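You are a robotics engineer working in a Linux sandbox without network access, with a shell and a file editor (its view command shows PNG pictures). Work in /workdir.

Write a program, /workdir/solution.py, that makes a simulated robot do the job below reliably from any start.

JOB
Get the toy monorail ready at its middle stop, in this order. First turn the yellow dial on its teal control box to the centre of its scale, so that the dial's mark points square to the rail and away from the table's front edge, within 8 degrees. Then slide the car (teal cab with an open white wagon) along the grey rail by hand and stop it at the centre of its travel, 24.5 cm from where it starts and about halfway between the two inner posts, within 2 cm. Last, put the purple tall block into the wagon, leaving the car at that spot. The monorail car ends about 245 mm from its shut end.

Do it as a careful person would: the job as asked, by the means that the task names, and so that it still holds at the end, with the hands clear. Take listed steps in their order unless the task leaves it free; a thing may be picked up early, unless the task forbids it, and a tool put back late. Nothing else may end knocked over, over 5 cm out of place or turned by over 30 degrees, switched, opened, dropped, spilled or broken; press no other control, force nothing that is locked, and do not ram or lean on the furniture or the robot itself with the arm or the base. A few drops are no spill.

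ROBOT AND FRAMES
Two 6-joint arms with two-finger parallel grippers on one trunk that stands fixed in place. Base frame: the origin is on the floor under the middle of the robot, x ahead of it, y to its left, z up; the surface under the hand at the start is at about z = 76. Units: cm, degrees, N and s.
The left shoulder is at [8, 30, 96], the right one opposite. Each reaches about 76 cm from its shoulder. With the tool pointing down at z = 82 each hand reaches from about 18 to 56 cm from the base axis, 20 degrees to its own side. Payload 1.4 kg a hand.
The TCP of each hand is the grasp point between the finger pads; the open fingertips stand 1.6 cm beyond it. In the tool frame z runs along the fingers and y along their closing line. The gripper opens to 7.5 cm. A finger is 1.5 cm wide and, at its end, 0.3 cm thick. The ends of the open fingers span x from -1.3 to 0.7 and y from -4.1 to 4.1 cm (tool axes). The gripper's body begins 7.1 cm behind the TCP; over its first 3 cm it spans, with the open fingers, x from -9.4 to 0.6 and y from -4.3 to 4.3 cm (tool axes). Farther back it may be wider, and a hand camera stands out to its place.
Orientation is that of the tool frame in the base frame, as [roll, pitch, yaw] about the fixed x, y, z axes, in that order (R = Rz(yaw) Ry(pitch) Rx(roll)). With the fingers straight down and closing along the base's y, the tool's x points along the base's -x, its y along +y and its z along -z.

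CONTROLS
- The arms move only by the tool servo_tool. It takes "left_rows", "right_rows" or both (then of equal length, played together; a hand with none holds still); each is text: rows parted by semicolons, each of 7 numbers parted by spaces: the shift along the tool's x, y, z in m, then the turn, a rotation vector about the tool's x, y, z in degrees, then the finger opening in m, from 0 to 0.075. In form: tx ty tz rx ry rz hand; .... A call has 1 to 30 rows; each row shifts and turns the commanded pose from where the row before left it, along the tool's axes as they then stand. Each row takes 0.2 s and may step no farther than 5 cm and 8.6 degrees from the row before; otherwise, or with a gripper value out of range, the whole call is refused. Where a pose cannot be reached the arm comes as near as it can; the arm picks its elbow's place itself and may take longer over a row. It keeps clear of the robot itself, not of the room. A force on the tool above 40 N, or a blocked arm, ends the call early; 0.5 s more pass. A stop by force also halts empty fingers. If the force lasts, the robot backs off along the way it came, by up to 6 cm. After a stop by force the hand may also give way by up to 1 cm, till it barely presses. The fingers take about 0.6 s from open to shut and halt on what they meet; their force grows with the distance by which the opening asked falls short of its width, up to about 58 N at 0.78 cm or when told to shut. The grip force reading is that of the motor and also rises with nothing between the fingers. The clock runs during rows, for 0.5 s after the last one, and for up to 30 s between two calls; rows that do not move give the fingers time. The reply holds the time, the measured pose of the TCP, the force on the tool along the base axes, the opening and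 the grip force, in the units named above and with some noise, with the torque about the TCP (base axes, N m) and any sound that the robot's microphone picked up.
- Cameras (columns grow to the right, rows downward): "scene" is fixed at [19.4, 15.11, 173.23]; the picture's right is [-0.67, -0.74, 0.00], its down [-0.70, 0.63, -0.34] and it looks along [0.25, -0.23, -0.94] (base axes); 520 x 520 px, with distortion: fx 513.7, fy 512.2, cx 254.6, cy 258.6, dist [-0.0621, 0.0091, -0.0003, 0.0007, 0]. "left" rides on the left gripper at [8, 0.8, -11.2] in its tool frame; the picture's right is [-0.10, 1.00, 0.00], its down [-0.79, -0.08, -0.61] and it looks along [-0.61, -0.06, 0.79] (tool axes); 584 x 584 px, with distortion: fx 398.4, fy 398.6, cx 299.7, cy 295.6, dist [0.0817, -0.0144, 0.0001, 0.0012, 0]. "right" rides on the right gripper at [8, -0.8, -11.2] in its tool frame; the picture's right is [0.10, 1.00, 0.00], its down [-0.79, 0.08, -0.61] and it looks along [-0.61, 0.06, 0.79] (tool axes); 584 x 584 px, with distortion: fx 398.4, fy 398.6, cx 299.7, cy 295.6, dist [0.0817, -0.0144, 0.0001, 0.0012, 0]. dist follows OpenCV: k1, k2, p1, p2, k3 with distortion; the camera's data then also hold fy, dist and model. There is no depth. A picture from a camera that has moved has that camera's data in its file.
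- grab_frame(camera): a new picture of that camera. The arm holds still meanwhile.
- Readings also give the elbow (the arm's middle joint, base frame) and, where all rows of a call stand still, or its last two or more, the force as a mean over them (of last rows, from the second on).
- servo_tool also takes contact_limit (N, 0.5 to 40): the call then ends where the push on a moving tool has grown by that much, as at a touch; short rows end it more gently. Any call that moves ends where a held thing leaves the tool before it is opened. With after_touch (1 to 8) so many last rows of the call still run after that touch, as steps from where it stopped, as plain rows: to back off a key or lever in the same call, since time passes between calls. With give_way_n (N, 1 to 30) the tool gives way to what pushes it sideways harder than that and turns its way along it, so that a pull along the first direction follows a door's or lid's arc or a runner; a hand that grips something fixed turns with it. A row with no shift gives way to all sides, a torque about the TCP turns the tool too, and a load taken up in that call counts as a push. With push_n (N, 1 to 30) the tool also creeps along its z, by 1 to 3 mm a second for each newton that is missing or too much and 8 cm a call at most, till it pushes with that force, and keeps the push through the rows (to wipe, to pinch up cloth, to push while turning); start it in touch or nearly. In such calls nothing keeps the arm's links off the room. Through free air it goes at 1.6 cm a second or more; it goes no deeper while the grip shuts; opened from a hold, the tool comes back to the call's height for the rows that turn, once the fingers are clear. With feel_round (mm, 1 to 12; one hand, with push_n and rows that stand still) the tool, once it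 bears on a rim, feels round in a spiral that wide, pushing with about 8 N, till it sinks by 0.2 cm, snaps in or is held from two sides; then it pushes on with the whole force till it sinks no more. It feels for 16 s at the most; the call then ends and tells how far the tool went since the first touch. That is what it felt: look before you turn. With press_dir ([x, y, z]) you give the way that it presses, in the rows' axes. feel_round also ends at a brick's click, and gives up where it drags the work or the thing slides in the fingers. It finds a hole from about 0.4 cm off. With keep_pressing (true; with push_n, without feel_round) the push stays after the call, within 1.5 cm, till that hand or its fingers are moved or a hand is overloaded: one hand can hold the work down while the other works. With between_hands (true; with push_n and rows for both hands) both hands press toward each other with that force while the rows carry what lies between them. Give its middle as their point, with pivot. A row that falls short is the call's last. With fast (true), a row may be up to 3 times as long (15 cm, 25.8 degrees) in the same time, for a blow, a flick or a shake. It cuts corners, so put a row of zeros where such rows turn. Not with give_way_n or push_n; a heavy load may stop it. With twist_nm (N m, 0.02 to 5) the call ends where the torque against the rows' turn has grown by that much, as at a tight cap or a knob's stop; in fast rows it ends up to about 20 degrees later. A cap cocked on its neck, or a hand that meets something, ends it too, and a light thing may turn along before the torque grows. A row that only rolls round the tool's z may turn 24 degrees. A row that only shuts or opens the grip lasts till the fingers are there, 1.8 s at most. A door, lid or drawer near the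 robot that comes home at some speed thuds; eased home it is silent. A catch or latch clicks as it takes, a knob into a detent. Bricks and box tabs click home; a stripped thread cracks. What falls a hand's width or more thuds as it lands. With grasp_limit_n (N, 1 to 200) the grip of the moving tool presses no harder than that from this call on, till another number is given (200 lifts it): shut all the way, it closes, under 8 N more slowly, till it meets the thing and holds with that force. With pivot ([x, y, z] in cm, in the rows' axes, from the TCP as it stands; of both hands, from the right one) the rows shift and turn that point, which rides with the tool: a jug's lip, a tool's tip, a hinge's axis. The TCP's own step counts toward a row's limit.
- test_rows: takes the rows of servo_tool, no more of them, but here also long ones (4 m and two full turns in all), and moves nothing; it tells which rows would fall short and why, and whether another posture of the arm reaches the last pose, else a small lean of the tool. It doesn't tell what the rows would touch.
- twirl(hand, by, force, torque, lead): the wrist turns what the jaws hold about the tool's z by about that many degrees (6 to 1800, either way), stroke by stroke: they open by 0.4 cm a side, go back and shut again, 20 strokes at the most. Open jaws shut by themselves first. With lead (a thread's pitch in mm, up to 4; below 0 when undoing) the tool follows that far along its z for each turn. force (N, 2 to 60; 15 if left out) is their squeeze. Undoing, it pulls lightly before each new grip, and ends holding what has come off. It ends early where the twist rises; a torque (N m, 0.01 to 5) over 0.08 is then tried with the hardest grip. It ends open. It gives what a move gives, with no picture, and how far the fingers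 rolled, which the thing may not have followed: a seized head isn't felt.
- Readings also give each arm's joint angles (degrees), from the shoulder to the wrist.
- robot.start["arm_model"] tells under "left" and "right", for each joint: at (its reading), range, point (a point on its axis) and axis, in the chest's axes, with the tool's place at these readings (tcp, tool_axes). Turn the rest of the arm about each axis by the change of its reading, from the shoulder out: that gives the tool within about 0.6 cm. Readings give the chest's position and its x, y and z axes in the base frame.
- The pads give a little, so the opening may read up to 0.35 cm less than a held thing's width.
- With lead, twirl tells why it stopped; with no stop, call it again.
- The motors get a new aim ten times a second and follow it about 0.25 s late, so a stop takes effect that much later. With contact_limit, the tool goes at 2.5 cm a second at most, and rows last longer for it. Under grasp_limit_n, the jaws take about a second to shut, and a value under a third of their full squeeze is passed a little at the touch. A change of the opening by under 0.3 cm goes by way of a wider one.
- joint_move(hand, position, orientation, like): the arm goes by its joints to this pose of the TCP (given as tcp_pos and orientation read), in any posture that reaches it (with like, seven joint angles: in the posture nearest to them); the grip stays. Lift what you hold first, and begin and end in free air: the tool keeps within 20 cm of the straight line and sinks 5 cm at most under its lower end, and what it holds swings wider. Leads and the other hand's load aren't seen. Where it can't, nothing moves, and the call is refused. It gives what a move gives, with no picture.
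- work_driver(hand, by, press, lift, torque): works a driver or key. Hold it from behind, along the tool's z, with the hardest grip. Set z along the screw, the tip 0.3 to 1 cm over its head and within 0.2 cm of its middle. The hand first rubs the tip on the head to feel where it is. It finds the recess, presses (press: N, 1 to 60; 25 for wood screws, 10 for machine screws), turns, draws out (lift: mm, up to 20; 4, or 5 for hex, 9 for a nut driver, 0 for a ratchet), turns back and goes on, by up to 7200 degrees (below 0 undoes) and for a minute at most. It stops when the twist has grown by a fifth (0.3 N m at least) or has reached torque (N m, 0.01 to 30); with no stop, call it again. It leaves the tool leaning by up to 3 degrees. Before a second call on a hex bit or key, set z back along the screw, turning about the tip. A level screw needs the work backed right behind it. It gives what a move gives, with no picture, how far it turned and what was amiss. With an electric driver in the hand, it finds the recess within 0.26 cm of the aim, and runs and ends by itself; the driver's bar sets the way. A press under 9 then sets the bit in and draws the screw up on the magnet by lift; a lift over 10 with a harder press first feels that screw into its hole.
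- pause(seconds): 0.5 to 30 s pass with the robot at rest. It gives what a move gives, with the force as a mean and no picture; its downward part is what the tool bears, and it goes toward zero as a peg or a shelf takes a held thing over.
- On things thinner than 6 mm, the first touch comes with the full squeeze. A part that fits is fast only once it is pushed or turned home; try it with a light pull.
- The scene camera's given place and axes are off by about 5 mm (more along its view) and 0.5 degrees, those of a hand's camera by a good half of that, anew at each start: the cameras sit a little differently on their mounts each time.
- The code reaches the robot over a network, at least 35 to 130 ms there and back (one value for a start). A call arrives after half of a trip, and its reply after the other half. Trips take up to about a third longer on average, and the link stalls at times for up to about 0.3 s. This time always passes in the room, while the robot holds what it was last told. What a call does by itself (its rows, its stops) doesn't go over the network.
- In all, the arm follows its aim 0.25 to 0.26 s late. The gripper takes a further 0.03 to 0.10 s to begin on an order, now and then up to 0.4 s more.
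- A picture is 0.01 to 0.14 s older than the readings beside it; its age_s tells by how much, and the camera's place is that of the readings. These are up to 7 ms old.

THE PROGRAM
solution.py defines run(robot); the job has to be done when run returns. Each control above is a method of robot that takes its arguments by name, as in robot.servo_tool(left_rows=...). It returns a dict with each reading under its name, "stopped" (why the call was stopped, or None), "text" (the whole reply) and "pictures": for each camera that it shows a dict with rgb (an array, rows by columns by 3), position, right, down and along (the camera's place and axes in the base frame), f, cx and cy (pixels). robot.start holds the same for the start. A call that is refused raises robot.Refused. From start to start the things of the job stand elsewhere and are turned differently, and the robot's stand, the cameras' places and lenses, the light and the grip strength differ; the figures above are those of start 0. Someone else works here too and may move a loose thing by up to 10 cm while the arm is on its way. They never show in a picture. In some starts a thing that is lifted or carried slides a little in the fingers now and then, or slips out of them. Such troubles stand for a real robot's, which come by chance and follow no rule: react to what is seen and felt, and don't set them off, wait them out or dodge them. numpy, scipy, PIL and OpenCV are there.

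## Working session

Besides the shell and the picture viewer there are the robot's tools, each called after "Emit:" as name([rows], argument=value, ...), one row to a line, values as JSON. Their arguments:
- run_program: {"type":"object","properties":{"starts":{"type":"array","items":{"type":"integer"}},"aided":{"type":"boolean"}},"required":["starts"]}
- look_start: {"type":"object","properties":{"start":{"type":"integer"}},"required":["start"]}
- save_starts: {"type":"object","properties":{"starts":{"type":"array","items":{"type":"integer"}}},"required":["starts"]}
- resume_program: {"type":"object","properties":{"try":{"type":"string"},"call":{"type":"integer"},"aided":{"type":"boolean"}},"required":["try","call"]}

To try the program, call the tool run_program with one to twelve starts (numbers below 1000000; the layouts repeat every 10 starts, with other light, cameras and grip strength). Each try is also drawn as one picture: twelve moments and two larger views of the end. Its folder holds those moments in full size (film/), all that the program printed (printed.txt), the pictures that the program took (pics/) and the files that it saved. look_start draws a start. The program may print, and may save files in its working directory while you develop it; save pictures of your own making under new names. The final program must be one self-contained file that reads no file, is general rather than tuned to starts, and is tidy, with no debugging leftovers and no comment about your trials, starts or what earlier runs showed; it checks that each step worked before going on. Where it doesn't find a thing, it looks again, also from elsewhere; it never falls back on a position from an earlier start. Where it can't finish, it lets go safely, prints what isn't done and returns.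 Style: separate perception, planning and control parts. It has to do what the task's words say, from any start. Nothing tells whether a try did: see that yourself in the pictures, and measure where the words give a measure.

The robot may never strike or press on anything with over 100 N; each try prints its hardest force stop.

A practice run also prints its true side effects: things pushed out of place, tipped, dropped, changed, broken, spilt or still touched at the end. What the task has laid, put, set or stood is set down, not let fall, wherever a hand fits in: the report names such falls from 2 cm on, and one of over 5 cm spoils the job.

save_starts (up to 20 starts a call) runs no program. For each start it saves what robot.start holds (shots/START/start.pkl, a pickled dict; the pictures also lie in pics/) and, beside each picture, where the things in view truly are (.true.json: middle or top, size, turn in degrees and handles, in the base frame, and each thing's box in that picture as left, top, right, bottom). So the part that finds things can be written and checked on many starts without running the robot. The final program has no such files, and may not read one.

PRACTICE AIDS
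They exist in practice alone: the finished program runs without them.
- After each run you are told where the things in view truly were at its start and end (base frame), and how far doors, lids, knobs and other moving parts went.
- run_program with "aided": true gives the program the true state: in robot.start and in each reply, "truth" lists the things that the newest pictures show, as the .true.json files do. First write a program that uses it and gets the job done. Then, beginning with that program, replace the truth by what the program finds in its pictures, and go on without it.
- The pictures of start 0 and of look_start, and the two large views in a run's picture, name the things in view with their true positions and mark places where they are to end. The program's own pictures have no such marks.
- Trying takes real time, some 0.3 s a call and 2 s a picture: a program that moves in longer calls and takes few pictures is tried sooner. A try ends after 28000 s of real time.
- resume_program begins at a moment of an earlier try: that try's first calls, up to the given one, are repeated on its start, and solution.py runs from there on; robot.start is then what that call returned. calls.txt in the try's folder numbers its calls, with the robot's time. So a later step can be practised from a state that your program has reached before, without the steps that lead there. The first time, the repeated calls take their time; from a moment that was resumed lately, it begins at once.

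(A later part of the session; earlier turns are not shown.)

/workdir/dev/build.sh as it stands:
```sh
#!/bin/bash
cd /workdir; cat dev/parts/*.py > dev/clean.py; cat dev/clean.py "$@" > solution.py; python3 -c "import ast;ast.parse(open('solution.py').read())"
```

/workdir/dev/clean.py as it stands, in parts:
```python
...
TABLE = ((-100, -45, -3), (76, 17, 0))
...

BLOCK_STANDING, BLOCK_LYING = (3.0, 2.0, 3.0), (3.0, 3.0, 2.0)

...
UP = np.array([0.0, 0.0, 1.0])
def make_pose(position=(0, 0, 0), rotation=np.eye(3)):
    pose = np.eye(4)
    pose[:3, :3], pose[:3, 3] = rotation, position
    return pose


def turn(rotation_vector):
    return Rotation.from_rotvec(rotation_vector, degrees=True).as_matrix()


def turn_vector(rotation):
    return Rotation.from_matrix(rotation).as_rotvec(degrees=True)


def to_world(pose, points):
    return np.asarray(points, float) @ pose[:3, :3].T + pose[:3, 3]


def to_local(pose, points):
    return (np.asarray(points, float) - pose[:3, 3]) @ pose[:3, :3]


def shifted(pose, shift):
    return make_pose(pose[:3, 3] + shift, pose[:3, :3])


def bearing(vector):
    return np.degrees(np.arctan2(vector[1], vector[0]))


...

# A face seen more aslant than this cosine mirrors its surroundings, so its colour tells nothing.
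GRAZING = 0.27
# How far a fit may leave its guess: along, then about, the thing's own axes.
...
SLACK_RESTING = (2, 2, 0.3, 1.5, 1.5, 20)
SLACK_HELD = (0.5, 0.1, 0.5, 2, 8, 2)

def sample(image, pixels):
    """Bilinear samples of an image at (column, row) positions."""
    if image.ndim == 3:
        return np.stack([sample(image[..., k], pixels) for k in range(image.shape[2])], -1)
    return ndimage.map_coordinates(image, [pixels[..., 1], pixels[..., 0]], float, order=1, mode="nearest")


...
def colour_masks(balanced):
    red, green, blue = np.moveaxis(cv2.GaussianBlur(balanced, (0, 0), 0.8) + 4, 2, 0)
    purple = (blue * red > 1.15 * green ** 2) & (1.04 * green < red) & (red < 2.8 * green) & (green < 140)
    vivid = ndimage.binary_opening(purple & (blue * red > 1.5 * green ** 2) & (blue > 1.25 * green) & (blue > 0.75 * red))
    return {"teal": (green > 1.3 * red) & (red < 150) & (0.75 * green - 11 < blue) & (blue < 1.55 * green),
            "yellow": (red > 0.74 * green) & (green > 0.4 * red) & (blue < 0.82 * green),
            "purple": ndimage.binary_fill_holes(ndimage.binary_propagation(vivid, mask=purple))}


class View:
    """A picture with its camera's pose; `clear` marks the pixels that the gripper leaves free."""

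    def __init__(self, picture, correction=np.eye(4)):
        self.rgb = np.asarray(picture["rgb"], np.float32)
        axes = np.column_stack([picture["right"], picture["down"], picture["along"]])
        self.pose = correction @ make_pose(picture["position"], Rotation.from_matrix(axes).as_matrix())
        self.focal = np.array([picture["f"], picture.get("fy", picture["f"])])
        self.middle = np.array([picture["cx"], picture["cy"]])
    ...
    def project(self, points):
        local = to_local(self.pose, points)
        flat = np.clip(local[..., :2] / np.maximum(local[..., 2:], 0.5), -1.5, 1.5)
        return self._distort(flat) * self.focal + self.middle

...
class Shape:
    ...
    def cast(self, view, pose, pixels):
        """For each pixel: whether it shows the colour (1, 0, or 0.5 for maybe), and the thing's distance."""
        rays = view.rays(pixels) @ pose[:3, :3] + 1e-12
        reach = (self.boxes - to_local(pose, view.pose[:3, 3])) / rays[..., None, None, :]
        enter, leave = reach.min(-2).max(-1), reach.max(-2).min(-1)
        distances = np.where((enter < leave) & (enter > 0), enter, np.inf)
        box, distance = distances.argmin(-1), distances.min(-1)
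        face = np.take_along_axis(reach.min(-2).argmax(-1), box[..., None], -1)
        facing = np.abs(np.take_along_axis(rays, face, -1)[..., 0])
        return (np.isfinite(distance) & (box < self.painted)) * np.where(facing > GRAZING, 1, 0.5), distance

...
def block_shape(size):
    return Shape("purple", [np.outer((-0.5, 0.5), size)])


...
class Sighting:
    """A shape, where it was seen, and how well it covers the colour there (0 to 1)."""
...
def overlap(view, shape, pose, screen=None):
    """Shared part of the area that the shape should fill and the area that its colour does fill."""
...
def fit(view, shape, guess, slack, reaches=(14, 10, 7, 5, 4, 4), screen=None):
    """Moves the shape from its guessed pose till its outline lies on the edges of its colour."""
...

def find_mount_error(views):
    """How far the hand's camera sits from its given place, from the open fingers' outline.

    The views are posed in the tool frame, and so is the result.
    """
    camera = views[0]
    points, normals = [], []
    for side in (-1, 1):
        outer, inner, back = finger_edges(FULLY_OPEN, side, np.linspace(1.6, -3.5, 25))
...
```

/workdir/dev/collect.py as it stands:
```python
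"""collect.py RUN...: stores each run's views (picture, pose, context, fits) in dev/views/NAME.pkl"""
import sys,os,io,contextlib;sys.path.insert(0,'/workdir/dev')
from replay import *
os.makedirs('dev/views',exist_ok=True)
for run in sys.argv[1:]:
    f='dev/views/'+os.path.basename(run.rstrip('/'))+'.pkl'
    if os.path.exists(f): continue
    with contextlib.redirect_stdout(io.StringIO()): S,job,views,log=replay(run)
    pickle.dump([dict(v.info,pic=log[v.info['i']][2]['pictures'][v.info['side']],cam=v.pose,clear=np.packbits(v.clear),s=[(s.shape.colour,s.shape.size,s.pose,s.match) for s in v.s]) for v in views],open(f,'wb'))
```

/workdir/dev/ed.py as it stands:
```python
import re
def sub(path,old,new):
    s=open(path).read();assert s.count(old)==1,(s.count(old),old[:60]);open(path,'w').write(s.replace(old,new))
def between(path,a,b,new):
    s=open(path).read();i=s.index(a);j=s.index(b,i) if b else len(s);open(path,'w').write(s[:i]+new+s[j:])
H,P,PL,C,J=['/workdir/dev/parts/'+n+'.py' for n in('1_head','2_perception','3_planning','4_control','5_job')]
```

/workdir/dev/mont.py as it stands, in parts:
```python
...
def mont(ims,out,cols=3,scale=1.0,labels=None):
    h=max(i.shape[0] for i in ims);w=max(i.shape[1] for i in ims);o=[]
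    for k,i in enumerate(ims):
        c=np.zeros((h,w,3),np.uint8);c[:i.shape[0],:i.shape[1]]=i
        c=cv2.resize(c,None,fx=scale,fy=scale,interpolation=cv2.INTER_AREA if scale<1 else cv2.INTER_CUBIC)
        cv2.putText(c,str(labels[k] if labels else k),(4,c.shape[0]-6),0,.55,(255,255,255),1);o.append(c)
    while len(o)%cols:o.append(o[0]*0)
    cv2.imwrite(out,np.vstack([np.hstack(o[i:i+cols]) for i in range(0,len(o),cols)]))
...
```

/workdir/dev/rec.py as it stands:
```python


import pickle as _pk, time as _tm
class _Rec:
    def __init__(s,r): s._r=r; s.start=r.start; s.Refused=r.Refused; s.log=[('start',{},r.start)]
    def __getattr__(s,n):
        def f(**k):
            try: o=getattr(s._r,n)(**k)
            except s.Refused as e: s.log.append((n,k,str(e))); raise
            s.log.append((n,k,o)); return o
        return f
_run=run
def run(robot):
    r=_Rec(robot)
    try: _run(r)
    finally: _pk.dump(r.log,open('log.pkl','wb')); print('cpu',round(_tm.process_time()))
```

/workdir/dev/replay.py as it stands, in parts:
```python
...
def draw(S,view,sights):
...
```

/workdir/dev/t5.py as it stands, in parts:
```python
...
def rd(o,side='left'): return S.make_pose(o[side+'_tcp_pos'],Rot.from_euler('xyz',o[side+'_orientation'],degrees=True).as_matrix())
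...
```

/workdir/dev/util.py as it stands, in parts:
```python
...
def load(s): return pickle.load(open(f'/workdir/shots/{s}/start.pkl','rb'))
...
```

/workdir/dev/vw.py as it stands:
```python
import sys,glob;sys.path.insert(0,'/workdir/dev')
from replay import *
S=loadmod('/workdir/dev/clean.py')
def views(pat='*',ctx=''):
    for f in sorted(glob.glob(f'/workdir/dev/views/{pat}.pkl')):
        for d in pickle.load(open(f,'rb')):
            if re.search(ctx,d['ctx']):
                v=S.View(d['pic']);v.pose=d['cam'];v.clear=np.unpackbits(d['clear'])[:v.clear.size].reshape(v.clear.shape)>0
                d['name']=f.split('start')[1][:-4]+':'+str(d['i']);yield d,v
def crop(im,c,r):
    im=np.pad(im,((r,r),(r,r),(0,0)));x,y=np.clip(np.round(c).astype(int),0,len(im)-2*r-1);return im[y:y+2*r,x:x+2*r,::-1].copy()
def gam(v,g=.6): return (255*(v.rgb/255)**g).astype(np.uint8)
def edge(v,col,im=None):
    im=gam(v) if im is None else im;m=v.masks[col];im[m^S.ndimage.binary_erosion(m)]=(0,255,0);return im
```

View /workdir/dev/a.png

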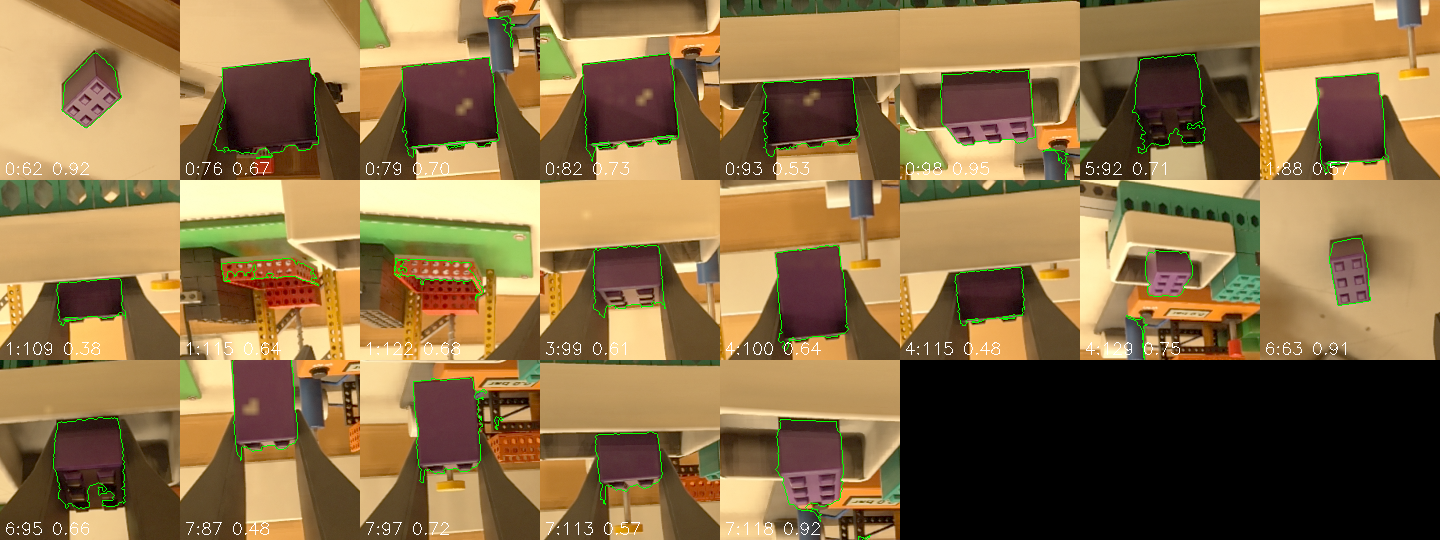

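```bash
cd /workdir && python3 - <<'EOF'
import sys;sys.path.insert(0,'dev')
from ed import *
sub(P,'''# A face seen more aslant than this cosine mirrors its surroundings, so its colour tells nothing.
GRAZING = 0.27''','''# A face seen more aslant than this cosine mirrors its surroundings, so its colour tells nothing.
GRAZING = {"teal": 0.27}''')
sub(P,"facing > GRAZING,","facing > GRAZING.get(self.colour, 0),")
sub(P,'''def find_mount_error(views):''','''def measure_load(view, tool, held):
    """The block as it now lies in the tool frame, after any slide or swing between the fingers; or None."""
    sightings = []
    for swing in (0, -15, 15, -30, 30):
        guesses = [shifted(tool @ held.pose @ make_pose(rotation=turn((0, swing, 0))), slide * UP)
                   for slide in np.arange(-1.5, 1, 0.3)]
        guess = max(guesses, key=lambda pose: overlap(view, held.shape, pose))
        block = fit(view, held.shape, guess, SLACK_HELD)
        sightings.append((block.match - 0.002 * abs(swing), block))
    best = max(sightings, key=lambda scored: scored[0])[1]
    return Sighting(best.shape, np.linalg.inv(tool) @ best.pose, best.match) if best.match > 0.7 else None


def find_mount_error(views):''')
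EOF
dev/build.sh dev/rec.py; cat > dev/t6.py <<'EOF'
import sys;sys.path.insert(0,'dev')
from vw import *
ims=[];L=[];last=None
for d,v in views(sys.argv[1],'sight_load'):
    run=d['name'].split(':')[0]
    if S.to_local(d['rail'],d['pose'][:3,3])[2]<10.3 and run==last: continue
    if run!=last:
        T=d['pose'];size=d['s'][0][1];R=S.turn(S.bearing(-T[:3,0])*S.UP)
        held=S.Sighting(S.block_shape(size),np.linalg.inv(T)@S.make_pose(S.to_world(T,S.PINCH_POINT)-.4*S.UP,R));last=run
    o=[]
    for bare in (0,1):
        if bare: v.clear[:]=True
        b=S.measure_load(v,d['pose'],held)
        if b is None: o.append('None');continue
        D=np.linalg.inv(held.pose)@b.pose;o.append(f"{D[:3,3]} {S.turn_vector(D[:3,:3]).round(0)} {b.match:.2f}")
    print(d['name'],*o,sep=' | ')
    if b: ims.append(crop(draw(S,v,[S.Sighting(b.shape,d['pose']@b.pose)]),v.project((d['pose']@b.pose)[:3,3]),90));L.append(d['name'])
mont(ims[:32],'dev/a.png',8,1,L)
EOF
python3 dev/t6.py '*' | sed 's/  */ /g'
```

```text
0:76 | [0.17 0. 0.65] [-1. 8. 0.] 0.91 | [0.17 0. 0.65] [-1. 8. 0.] 0.91
0:79 | [ 0.35 -0.01 0.47] [-0. 15. -0.] 0.90 | [ 0.35 -0.01 0.47] [-0. 15. -0.] 0.90
0:82 | [ 0.34 -0.08 0.35] [-0. 18. 0.] 0.92 | [ 0.34 -0.08 0.35] [-0. 18. 0.] 0.92
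5:75 | [ 0.1 -0.06 0.45] [ 1. 11. 1.] 0.87 | [ 0.1 -0.06 0.45] [ 1. 11. 1.] 0.87
5:78 | [-0.04 0.01 0.48] [ 1. 12. 0.] 0.87 | [-0.04 0.01 0.48] [ 1. 12. 0.] 0.87
5:82 | [-0.09 0.01 0.51] [ 1. 10. 0.] 0.90 | [-0.09 0.01 0.51] [ 1. 10. 0.] 0.90
1:85 | [ 0.83 -0.1 0.15] [-1. -2. 4.] 0.92 | [ 0.83 -0.1 0.15] [-1. -2. 4.] 0.92
1:88 | [0.63 0.12 0.82] [0. 1. 2.] 0.91 | [0.63 0.12 0.82] [0. 1. 2.] 0.91
1:91 | [0.89 0.05 0.62] [-0. 1. 3.] 0.92 | [0.89 0.05 0.62] [-0. 1. 3.] 0.92
1:97 | [0.13 0.02 0.07] [-0. 1. 1.] 0.90 | [0.13 0.02 0.07] [-0. 1. 1.] 0.90
2:79 | [-0.95 0.09 0.32] [1. 3. 2.] 0.91 | [-0.95 0.09 0.32] [1. 3. 2.] 0.91
3:79 | [-0.23 0.06 0.3 ] [ 0. 14. -1.] 0.86 | [-0.23 0.06 0.3 ] [ 0. 14. -1.] 0.86
3:82 | [-0.15 -0. 0.14] [ 1. 6. -1.] 0.93 | [-0.15 -0. 0.14] [ 1. 6. -1.] 0.93
3:87 | [-0.19 0.01 0.2 ] [1. 5. 0.] 0.92 | [-0.19 0.01 0.2 ] [1. 5. 0.] 0.92
4:94 | [ 0.28 -0.07 0.07] [-1. 3. 1.] 0.86 | [ 0.28 -0.07 0.07] [-1. 3. 1.] 0.86
4:97 | [-0.09 -0.05 -0.01] [-0. -2. 0.] 0.86 | [-0.09 -0.05 -0.01] [-0. -2. 0.] 0.86
4:100 | [0.46 0.01 0.52] [-0. 8. -0.] 0.86 | [0.46 0.01 0.52] [-0. 8. -0.] 0.86
4:106 | [-0.09 0.02 -0.01] [-0. -2. -0.] 0.86 | [-0.09 0.02 -0.01] [-0. -2. -0.] 0.86
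6:79 | [0.07 0.06 0.69] [ 1. 13. 0.] 0.90 | [0.07 0.06 0.69] [ 1. 13. 0.] 0.90
6:82 | [ 0.07 -0.02 0.64] [ 0. 17. -0.] 0.89 | [ 0.07 -0.02 0.64] [ 0. 17. -0.] 0.89
6:88 | [-0.08 0.04 0.67] [ 1. 14. 0.] 0.90 | [-0.08 0.04 0.67] [ 1. 14. 0.] 0.90
7:84 | [ 0.36 0.05 -0.64] [-0. 15. -1.] 0.88 | [ 0.36 0.05 -0.64] [-0. 15. -1.] 0.88
7:87 | [ 0.2 -0.26 -1.94] [ 0. 11. 1.] 0.93 | [ 0.2 -0.26 -1.94] [ 0. 11. 1.] 0.93
7:91 | [ 0.28 0.03 -0.85] [-1. 8. -0.] 0.93 | [ 0.28 0.03 -0.85] [-1. 8. -0.] 0.93
7:94 | [ 0.33 -0.07 -1.15] [-0. 7. -0.] 0.94 | [ 0.33 -0.07 -1.15] [-0. 7. -0.] 0.94
7:97 | [ 0.21 -0.14 -1.88] [ 0. 11. 1.] 0.91 | [ 0.21 -0.14 -1.88] [ 0. 11. 1.] 0.91
7:103 | [ 0.15 0.04 -1.01] [ 0. 15. -1.] 0.91 | [ 0.15 0.04 -1.01] [ 0. 15. -1.] 0.91
7:113 | None | None
```

View /workdir/dev/a.png

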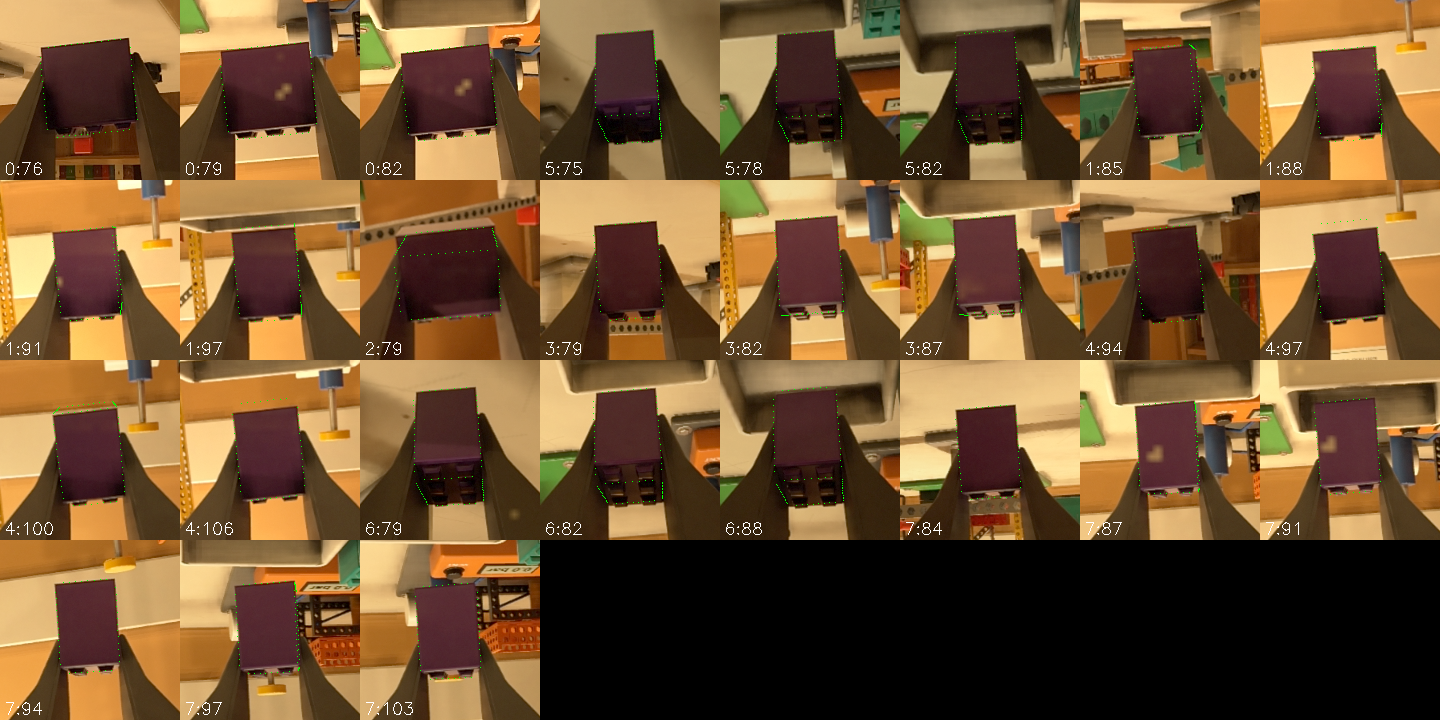

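```bash
cd /workdir && python3 - <<'EOF' | sed 's/  */ /g'
import sys;sys.path.insert(0,'dev')
from t5 import *
def cam(p): return S.make_pose(p['position'],Rot.from_matrix(np.column_stack([p['right'],p['down'],p['along']])).as_matrix())
for run in ('runs/007_start7','runs/007_start1'):
    log=pickle.load(open(run+'/log.pkl','rb'));st=log[0][2];X=np.linalg.inv(cam(st['pictures']['left']))@rd(st);last=st
    print({k:v for k,v in log[11][2].items() if k!='pictures'} if log[11][0]=='grab_frame' else '')
    for i,(m,k,o) in enumerate(log):
        if 'left_rows' in k: last=o
        if m=='grab_frame' and k['camera']=='left':
            p=o['pictures']['left'];print(i,((cam(p)@X)-rd(last))[:3,3],p.get('age_s'),end='; ')
    print({k:v for k,v in p.items() if k!='rgb'})
EOF
```

```text
{'stopped': None, 'text': 'taken', 'taken': ''}
36 [-0. 0.06 -0.05] 0.026; 40 [-0.04 0.03 -0.05] 0.042; 47 [-0.04 0.08 -0.05] 0.051; 49 [-0.01 0.08 -0.05] 0.051; 51 [ 0.02 0.06 -0.03] 0.043; 53 [ 0.04 0.07 -0.08] 0.043; 55 [-0.01 0.02 -0.15] 0.032; 57 [ 0.01 0.08 -0.07] 0.052; 68 [-0.05 -0.01 -0.05] 0.04; 73 [ 0.04 0.01 -0.12] 0.052; 84 [ 0.02 0.1 -0.07] 0.044; 86 [-0.02 0.08 -0.37] 0.053; 87 [-0.34 0.14 -1.01] 0.026; 91 [-0.34 0.13 -0.98] 0.029; 93 [ 0.03 0.02 -0. ] 0.032; 94 [-0.07 0.05 -0.32] 0.032; 96 [-0.12 0.09 -0.32] 0.052; 97 [-0.35 0.15 -0.91] 0.025; 102 [ 0.01 0.04 -0.09] 0.051; 103 [ 0.01 0.04 -0.08] 0.025; 112 [-0. 0.03 -0.09] 0.037; 113 [-0. 0.03 -0.08] 0.043; 117 [-0. 0.05 -0.07] 0.043; 118 [-0. 0.05 -0.07] 0.049; {'position': array([58.46, 18.1 , 91.9 ]), 'right': array([0.56, 0.82, 0.11]), 'down': array([-0.08, -0.08, 0.99]), 'along': array([ 0.83, -0.56, 0.02]), 'f': 398.4, 'cx': 299.7, 'cy': 295.6, 'fy': 398.6, 'dist': array([ 0.08, -0.01, 0. , 0. , 0. ]), 'model': 'radial',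 'age_s': 0.049}
{'stopped': None, 'text': 'taken', 'taken': ''}
36 [ 0. 0.04 -0.03] 0.045; 42 [0.02 0.09 0.03] 0.022; 50 [ 0. 0.03 -0.05] 0.025; 52 [ 0. 0.06 -0.02] 0.039; 54 [ 0.03 0.02 -0.01] 0.029; 56 [ 0.01 0.06 -0.03] 0.028; 58 [0.03 0.05 0. ] 0.018; 60 [ 0.01 0.07 -0.02] 0.026; 70 [ 0.04 -0.01 -0.01] 0.026; 74 [ 0.01 -0.02 -0.05] 0.033; 85 [ 0.03 0.01 -0.06] 0.025; 87 [0.1 0. 0.22] 0.031; 88 [ 0.28 -0.05 0.65] 0.028; 90 [ 0.14 -0.01 0.3 ] 0.043; 91 [ 0.2 -0.05 0.46] 0.017; 96 [ 0.03 0.03 -0.02] 0.031; 97 [ 0.03 0.03 -0.03] 0.025; 108 [ 0.01 0.09 -0.01] 0.016; 109 [0.02 0.09 0. ] 0.02; 114 [ 0.02 0.03 -0.01] 0.041; 115 [ 0.02 0.03 -0.01] 0.025; 122 [ 0.02 0.04 -0.01] 0.023; 128 [ 0.01 0.03 -0.01] 0.044; {'position': array([47.65, 10.69, 96.02]), 'right': array([0.5 , 0.86, 0.09]), 'down': array([ 0.15, -0.19, 0.97]), 'along': array([ 0.85, -0.47, -0.23]), 'f': 398.4, 'cx': 299.7, 'cy': 295.6, 'fy': 398.6, 'dist': array([ 0.08, -0.01, 0. , 0. , 0. ]), 'model': 'radial', 'age_s': 0.044}
```

```bash
cd /workdir && python3 - <<'EOF'
import sys;sys.path.insert(0,'dev')
from ed import *
sub('dev/collect.py',"    pickle.dump(","""    def cam(p): return S.make_pose(p['position'],S.Rotation.from_matrix(np.column_stack([p['right'],p['down'],p['along']])).as_matrix())
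    st=log[0][2]
    for v in views:
        h=v.info['side']
        if h!='scene':
            X=np.linalg.inv(cam(st['pictures'][h]))@S.make_pose(st[h+'_tcp_pos'],S.Rotation.from_euler('xyz',st[h+'_orientation'],degrees=True).as_matrix())
            v.info['pose']=v.info['pose']@np.linalg.inv(v.info['reading'])@cam(log[v.info['i']][2]['pictures'][h])@X
    pickle.dump(""")
sub('dev/t6.py',"for bare in (0,1)","for bare in (1,)")
EOF
rm -r dev/views; python3 dev/collect.py runs/006* runs/007*; python3 dev/t6.py '*' | sed 's/  */ /g'; python3 - <<'EOF'
import sys;sys.path.insert(0,'dev')
from vw import *
ims=[]
for d,v in views('*','sight_load|sight_block'):
    if d['name'] in('4:106','1:97','0:98','6:63'):
        c=v.project(d['s'][0][2][:3,3]);ims.append(crop(gam(v),c,65))
mont(ims,'dev/a.png',4,3)
EOF
```

```text
0:76 | [ 0.17 -0.01 0.61] [-1. 7. 0.] 0.91
0:79 | [ 0.19 -0.02 0.57] [-0. 7. -0.] 0.91
0:82 | [ 0.3 -0.02 0.37] [-0. 17. 0.] 0.92
5:75 | [-0.01 0.01 0.51] [ 1. 10. 0.] 0.87
5:78 | [-0.01 0.02 0.5 ] [ 1. 12. 0.] 0.87
5:82 | [-0.15 0.01 0.55] [ 0. 10. -0.] 0.89
1:85 | [ 0.73 -0.09 0.21] [-1. -1. 4.] 0.91
1:88 | [ 0.43 -0.05 0.16] [-0. 1. 2.] 0.91
1:91 | [ 0.83 -0.07 0.14] [-0. 1. 3.] 0.92
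1:97 | [ 0.47 -0.05 0.16] [-0. 0. 2.] 0.93
2:79 | [-0.89 0.06 0.27] [1. 3. 2.] 0.91
3:79 | [-0.23 0.05 0.53] [ 1. 3. -1.] 0.85
3:82 | [-0.07 0.01 0.11] [ 0. 4. -1.] 0.92
3:87 | [-0.25 0.01 0.2 ] [ 1. 4. -1.] 0.92
4:94 | [ 0.3 -0.08 0.14] [-1. 4. 1.] 0.86
4:97 | [ 0.4 -0.04 0.15] [-1. 3. 4.] 0.91
4:100 | [ 0.41 -0.13 0.14] [-2. 3. -1.] 0.89
4:106 | [ 0.25 -0.04 0.16] [-1. 3. 3.] 0.89
6:79 | [0.15 0.05 0.6 ] [ 1. 11. 0.] 0.89
6:82 | [0.03 0.04 0.64] [ 0. 17. -0.] 0.89
6:88 | [0.08 0.05 0.57] [ 1. 9. -0.] 0.87
7:84 | [ 0.38 -0. -0.59] [-0. 16. -0.] 0.88
7:87 | [ 0.49 -0.02 -0.78] [1. 4. 0.] 0.93
7:91 | [ 0.3 0.01 -0.74] [-0. 6. 0.] 0.93
7:94 | [ 0.47 -0.03 -0.87] [-0. 8. -1.] 0.94
7:97 | [ 0.31 -0.01 -0.99] [ 0. 15. -0.] 0.92
7:103 | [ 0.56 -0. -0.96] [ 2. 11. 2.] 0.92
7:113 | None
```

View /workdir/dev/a.png

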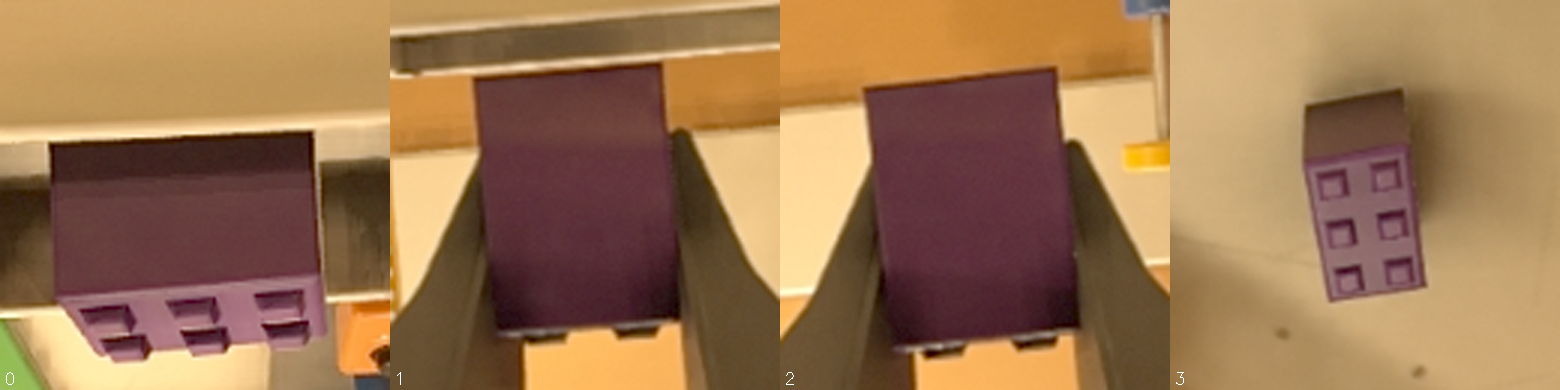

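```bash
cd /workdir && python3 - <<'EOF'
import sys;sys.path.insert(0,'dev')
from ed import *
sub(H,"(3.0, 2.0, 3.0), (3.0, 3.0, 2.0)","(2.97, 1.97, 2.83), (2.9, 2.9, 1.97)")
sub(P,"SLACK_HELD = (0.5, 0.1, 0.5, 2, 8, 2)","SLACK_HELD = (0.1, 0.1, 0.5, 0.7, 1.5, 0.5)")
between(P,'def measure_load','def find_mount_error','''def measure_load(view, tool, held):
    """The held block as it lies in the tool frame after any slide between the fingers; or None."""
    guesses = [shifted(tool @ held.pose, slide * UP) for slide in np.arange(-1.6, 1.3, 0.2)]
    block = fit(view, held.shape, max(guesses, key=lambda pose: overlap(view, held.shape, pose)), SLACK_HELD)
    return Sighting(block.shape, np.linalg.inv(tool) @ block.pose, block.match) if block.match > 0.6 else None


''')
EOF
dev/build.sh dev/rec.py; sed -i "s/size=d\['s'\]\[0\]\[1\];/size=np.array(S.BLOCK_STANDING)[[0,1,2] if d['s'][0][1][1]<2.5 else [1,0,2]];/; s/-.4\*S.UP/-.485*S.UP/" dev/t6.py; python3 dev/t6.py '*' | sed 's/  */ /g' | paste - -; cat > dev/t7.py <<'EOF'
import sys;sys.path.insert(0,'dev')
from vw import *
# colour statistics of purple blobs: true (near a fit or biggest) against others
for d,v in views(sys.argv[1],''):
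    red,green,blue=np.moveaxis(cv2.GaussianBlur(v.balanced,(0,0),.8)+4,2,0)
    m=cv2.morphologyEx(v.masks['purple'].astype(np.uint8),cv2.MORPH_OPEN,np.ones((3,3)))
    n,lab,st,c=cv2.connectedComponentsWithStats(m)
    for k in range(1,n):
        if st[k,4]>(60 if d['side']=='scene' else 250):
            q=lab==k;r,g,b=(np.median(x[q]) for x in(red,green,blue))
            print(d['name'],d['side'][0],st[k,4],*np.round([np.median((red/green)[q]),np.median((blue/green)[q]),g],2))
EOF
python3 dev/t7.py '*' > /tmp/pb.txt; python3 - <<'EOF'
import numpy as np,collections
R=[l.split() for l in open('/tmp/pb.txt')]
for kind in 'sl':
    C=collections.Counter((round(float(r[3])*5)/5,round(float(r[4])*5)/5) for r in R if r[1]==kind or (kind=='l' and r[1]=='r'))
    print(kind,sorted(C.items()))
EOF
```

```text
0:76 | [ 0.07 -0.01 0.65] [ 0. 1. -0.] 0.91	0:79 | [ 0.05 -0.01 0.68] [-0. 1. -0.] 0.91
0:82 | [ 0.04 -0.02 0.68] [-0. 1. -0.] 0.93	5:75 | [-0.01 0.02 0.54] [-0. 0. -0.] 0.85
5:78 | [-0.02 0.02 0.57] [0. 0. 0.] 0.85	5:82 | [-0.06 0.02 0.5 ] [ 0. -0. 0.] 0.87
1:85 | [ 0.01 -0.04 0.18] [-0. 0. 0.] 0.90	1:88 | [-0.04 -0.03 0.22] [ 0. -0. 0.] 0.92
1:91 | [-0.01 -0.04 0.2 ] [0. 0. 0.] 0.92	1:97 | [-0.06 -0.03 0.2 ] [ 0. -0. 0.] 0.93
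2:79 | [0.07 0.14 0.64] [-0. -2. 0.] 0.84	3:79 | [-0.02 0.04 0.5 ] [ 0. 0. -0.] 0.85
3:82 | [-0.05 0.04 0.19] [-0. -0. 0.] 0.90	3:87 | [-0.06 0.05 0.2 ] [-0. -0. 0.] 0.90
4:94 | [-0.05 -0.1 0.27] [-0. 0. 0.] 0.89	4:97 | [ 0.01 -0.1 0.25] [-0. 0. 0.] 0.92
4:100 | [-0.02 -0.1 0.26] [-0. 0. 0.] 0.92	4:106 | [-0. -0.1 0.25] [-0. 0. 0.] 0.92
6:79 | [0.04 0.06 0.73] [ 0. 1. -0.] 0.87	6:82 | [0.03 0.05 0.76] [ 0. 0. -0.] 0.86
6:88 | [-0. 0.05 0.67] [-0. 0. -0.] 0.86	7:84 | [ 0. 0.06 -0.17] [-0. 2. 0.] 0.88
7:87 | [ 0.1 0. -0.65] [ 0. 3. -0.] 0.94	7:91 | [ 0.12 -0. -0.65] [ 0. 2. -0.] 0.94
7:94 | [ 0.03 0.01 -0.66] [ 0. 3. -0.] 0.93	7:97 | [ 0.11 -0. -0.69] [ 0. 2. -0.] 0.91
7:103 | [ 0.04 0.01 -0.68] [ 0. 1. -0.] 0.91	7:113 | [0. 0.01 0.64] [ 0. 0. -0.] 0.60
s [((1.2, 1.6), 12), ((1.2, 1.8), 2), ((1.4, 1.4), 4), ((1.4, 1.6), 8), ((1.4, 1.8), 13), ((1.4, 2.0), 2)]
l [((1.2, 1.0), 13), ((1.2, 1.2), 2), ((1.2, 1.6), 2), ((1.2, 1.8), 2), ((1.4, 1.0), 7), ((1.4, 1.4), 1), ((1.4, 1.6), 2), ((1.4, 1.8), 4), ((1.4, 2.0), 2), ((1.6, 0.8), 1), ((1.6, 1.2), 2), ((1.6, 1.4), 5), ((1.6, 1.6), 3), ((1.6, 1.8), 9), ((1.6, 2.0), 3), ((1.6, 2.2), 1), ((1.8, 1.4), 11), ((1.8, 1.6), 7), ((1.8, 1.8), 11), ((1.8, 2.0), 11), ((1.8, 2.2), 5), ((2.0, 0.6), 1), ((2.0, 0.8), 3), ((2.0, 1.0), 1), ((2.0, 1.4), 1), ((2.0, 1.6), 6), ((2.0, 1.8), 2), ((2.0, 2.0), 2), ((2.0, 2.2), 3), ((2.2, 0.6), 1), ((2.2, 0.8), 3), ((2.2, 1.4), 1), ((2.2, 1.8), 1), ((2.4, 0.8), 8), ((2.6, 0.6), 1), ((2.6, 0.8), 2)]
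```

```bash
cd /workdir && cat > dev/t7.py <<'EOF'
import sys;sys.path.insert(0,'dev')
from vw import *
R=[]
for d,v in views(sys.argv[1],''):
    red,green,blue=np.moveaxis(cv2.GaussianBlur(v.balanced,(0,0),.8)+4,2,0)
    vivid=(blue * red > 1.5 * green ** 2) & (blue > 1.25 * green) & (blue > 0.65 * red)
    n,lab,st,c=cv2.connectedComponentsWithStats(v.masks['purple'].astype(np.uint8))
    for k in range(1,n):
        if st[k,4]>(60 if d['side']=='scene' else 250):
            R.append((vivid[lab==k].mean(),d['name'],crop(edge(v,'purple'),c[k],60)))
R.sort(key=lambda r:r[0]);print(np.round([r[0] for r in R],2))
Q=[r for r in R if .08<r[0]<.66][:36]
mont([r[2] for r in Q],'dev/a.png',12,1,[f'{r[0]:.2f}' for r in Q])
EOF
python3 dev/t7.py '*' | tr -s ' '
```

```text
[0.01 0.01 0.01 0.01 0.01 0.01 0.02 0.02 0.02 0.02 0.02 0.03 0.03 0.03 0.03 0.03 0.03 0.03 0.03 0.04 0.04 0.04 0.04 0.04 0.04 0.04 0.04 0.04 0.04 0.05 0.05 0.05 0.06 0.07 0.07 0.07 0.08 0.08 0.09
 0.09 0.09 0.11 0.12 0.12 0.18 0.27 0.29 0.48 0.48 0.56 0.58 0.59 0.59 0.6 0.61 0.62 0.62 0.62 0.63 0.64 0.64 0.65 0.66 0.67 0.67 0.67 0.67 0.67 0.68 0.69 0.69 0.7 0.7 0.7 0.71 0.71 0.71 0.72
 0.72 0.72 0.72 0.73 0.73 0.73 0.73 0.73 0.73 0.74 0.74 0.74 0.74 0.74 0.74 0.74 0.74 0.74 0.75 0.75 0.75 0.75 0.75 0.76 0.76 0.76 0.76 0.76 0.77 0.77 0.77 0.77 0.78 0.78 0.78 0.79 0.79 0.79 0.79
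 0.8 0.8 0.8 0.8 0.8 0.82 0.82 0.82 0.82 0.82 0.83 0.83 0.83 0.84 0.84 0.85 0.85 0.85 0.85 0.85 0.86 0.86 0.86 0.86 0.86 0.86 0.87 0.87 0.87 0.88 0.88 0.88 0.88 0.88 0.88 0.88 0.89 0.89 0.89
 0.89 0.89 0.9 0.9 0.9 0.9 0.91 0.91 0.91 0.91 0.91 0.91 0.91 0.91 0.91 0.91 0.92 0.92 0.92 0.92 0.92 0.92 0.92 0.92 0.93 0.93 0.94 0.94 0.95]
```

View /workdir/dev/a.png

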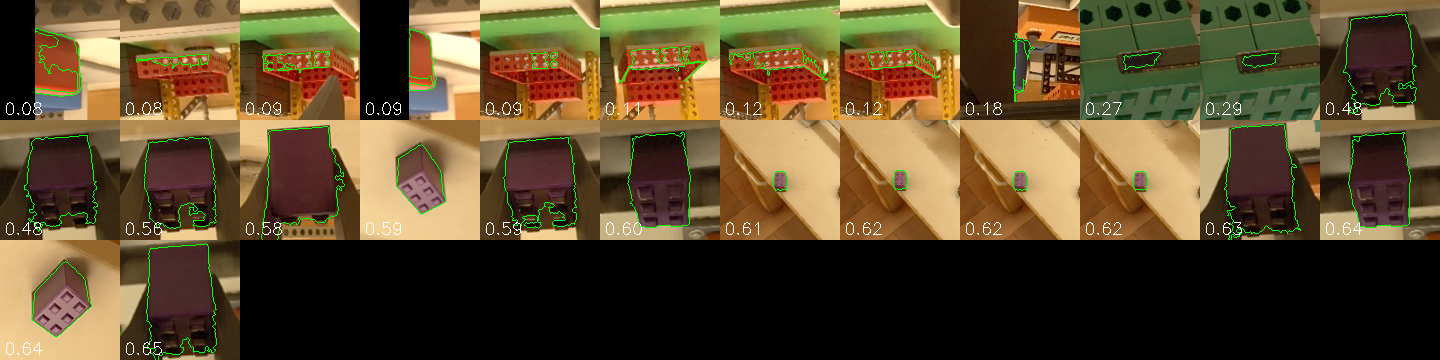

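```bash
cd /workdir && python3 - <<'EOF'
import sys;sys.path.insert(0,'dev')
from ed import *
between(P,'    vivid = ndimage','class View','''    vivid = (blue * red > 1.5 * green ** 2) & (blue > 1.25 * green) & (blue > 0.65 * red)
    patches, count = ndimage.label(purple)
    mostly_vivid = np.r_[0, ndimage.mean(vivid, patches, np.arange(1, count + 1))] > 0.2
    return {"teal": (green > 1.3 * red) & (red < 150) & (0.75 * green - 11 < blue) & (blue < 1.55 * green),
            "yellow": (red > 0.74 * green) & (green > 0.4 * red) & (blue < 0.82 * green),
            "purple": ndimage.binary_opening(ndimage.binary_fill_holes(mostly_vivid[patches]))}


''')
sub(P,'''def measure_load''','''def find_clutter(view, rail):
    """Rail-frame points on the loose things, other than the purple block, that lie before the rail."""
    spots = np.stack(np.meshgrid(np.arange(5, 72, 0.25), np.arange(5, TABLE[1][1] - 0.5, 0.25), [0.7]), -1)[:, :, 0]
    pixels = view.project(to_world(rail, spots))
    colours = np.log(sample(view.rgb, pixels) + 20)
    unlike_table = np.abs(colours - ndimage.median_filter(colours, (1, 61, 1))).max(2) > 0.3
    by_block = ndimage.binary_dilation(sample(view.masks["purple"], pixels) > 0, np.ones((3, 3)), iterations=3)
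    return spots[ndimage.binary_opening(unlike_table & ~by_block, np.ones((2, 2)))][::3]


def measure_load''')
EOF
dev/build.sh dev/rec.py; python3 - <<'EOF'
import sys;sys.path.insert(0,'dev')
from vw import *
ims=[];L=[]
for d,v in views('*','seek_block>survey_car'):
    if d['name'].split(':')[0] in L: continue
    L.append(d['name'].split(':')[0])
    g=np.stack(np.meshgrid(np.arange(0,75,.1),np.arange(-6,20,.1),[.7]),-1)[:,:,0]
    im=S.sample(v.rgb,v.project(S.to_world(d['rail'],g))).astype(np.uint8)[...,::-1].copy()
    for p in S.find_clutter(v,d['rail']): cv2.circle(im,(int(p[0]*10),int(p[1]*10+60)),1,(0,255,0),-1)
    im[230,::4]=255
    for x in (11,28,47,66): im[20:100:3,x*10]=(255,0,0)
    ims.append(im)
mont(ims,'dev/a.png',2,1,L)
EOF
```

```text
Traceback (most recent call last):
  File "<stdin>", line 8, in <module>
KeyError: 'rail'
```

View /workdir/dev/a.png

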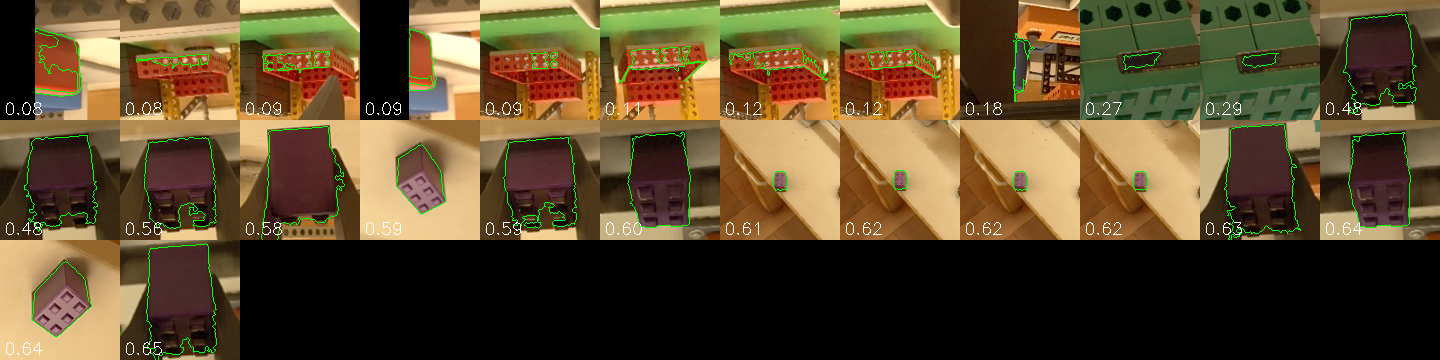

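```bash
cd /workdir && sed -i "s/        for d in pickle.load(open(f,'rb')):/        D=pickle.load(open(f,'rb'));rail=[d['rail'] for d in D if d.get('rail') is not None][0]\n        for d in D:\n            d['rail']=rail/" dev/vw.py; cat > dev/t8.py <<'EOF'
import sys;sys.path.insert(0,'dev')
from vw import *
ims=[];L=[]
for d,v in views(sys.argv[1],'seek_block>survey_car'):
    if d['name'].split(':')[0] in L: continue
    L.append(d['name'].split(':')[0])
    g=np.stack(np.meshgrid(np.arange(0,75,.1),np.arange(-6,20,.1),[.7]),-1)[:,:,0]
    im=S.sample(v.rgb,v.project(S.to_world(d['rail'],g))).astype(np.uint8)[...,::-1].copy()
    for p in S.find_clutter(v,d['rail']): cv2.circle(im,(int(p[0]*10),int(p[1]*10+60)),1,(0,255,0),-1)
    im[230,::4]=255
    for x in np.mean(S.POSTS,1)[:,0]: im[20:100:3,int(x*10)]=(255,0,0)
    ims.append(im)
mont(ims,'dev/a.png',2,1,L)
EOF
python3 dev/t8.py '*'
```

```text
(no output)
```

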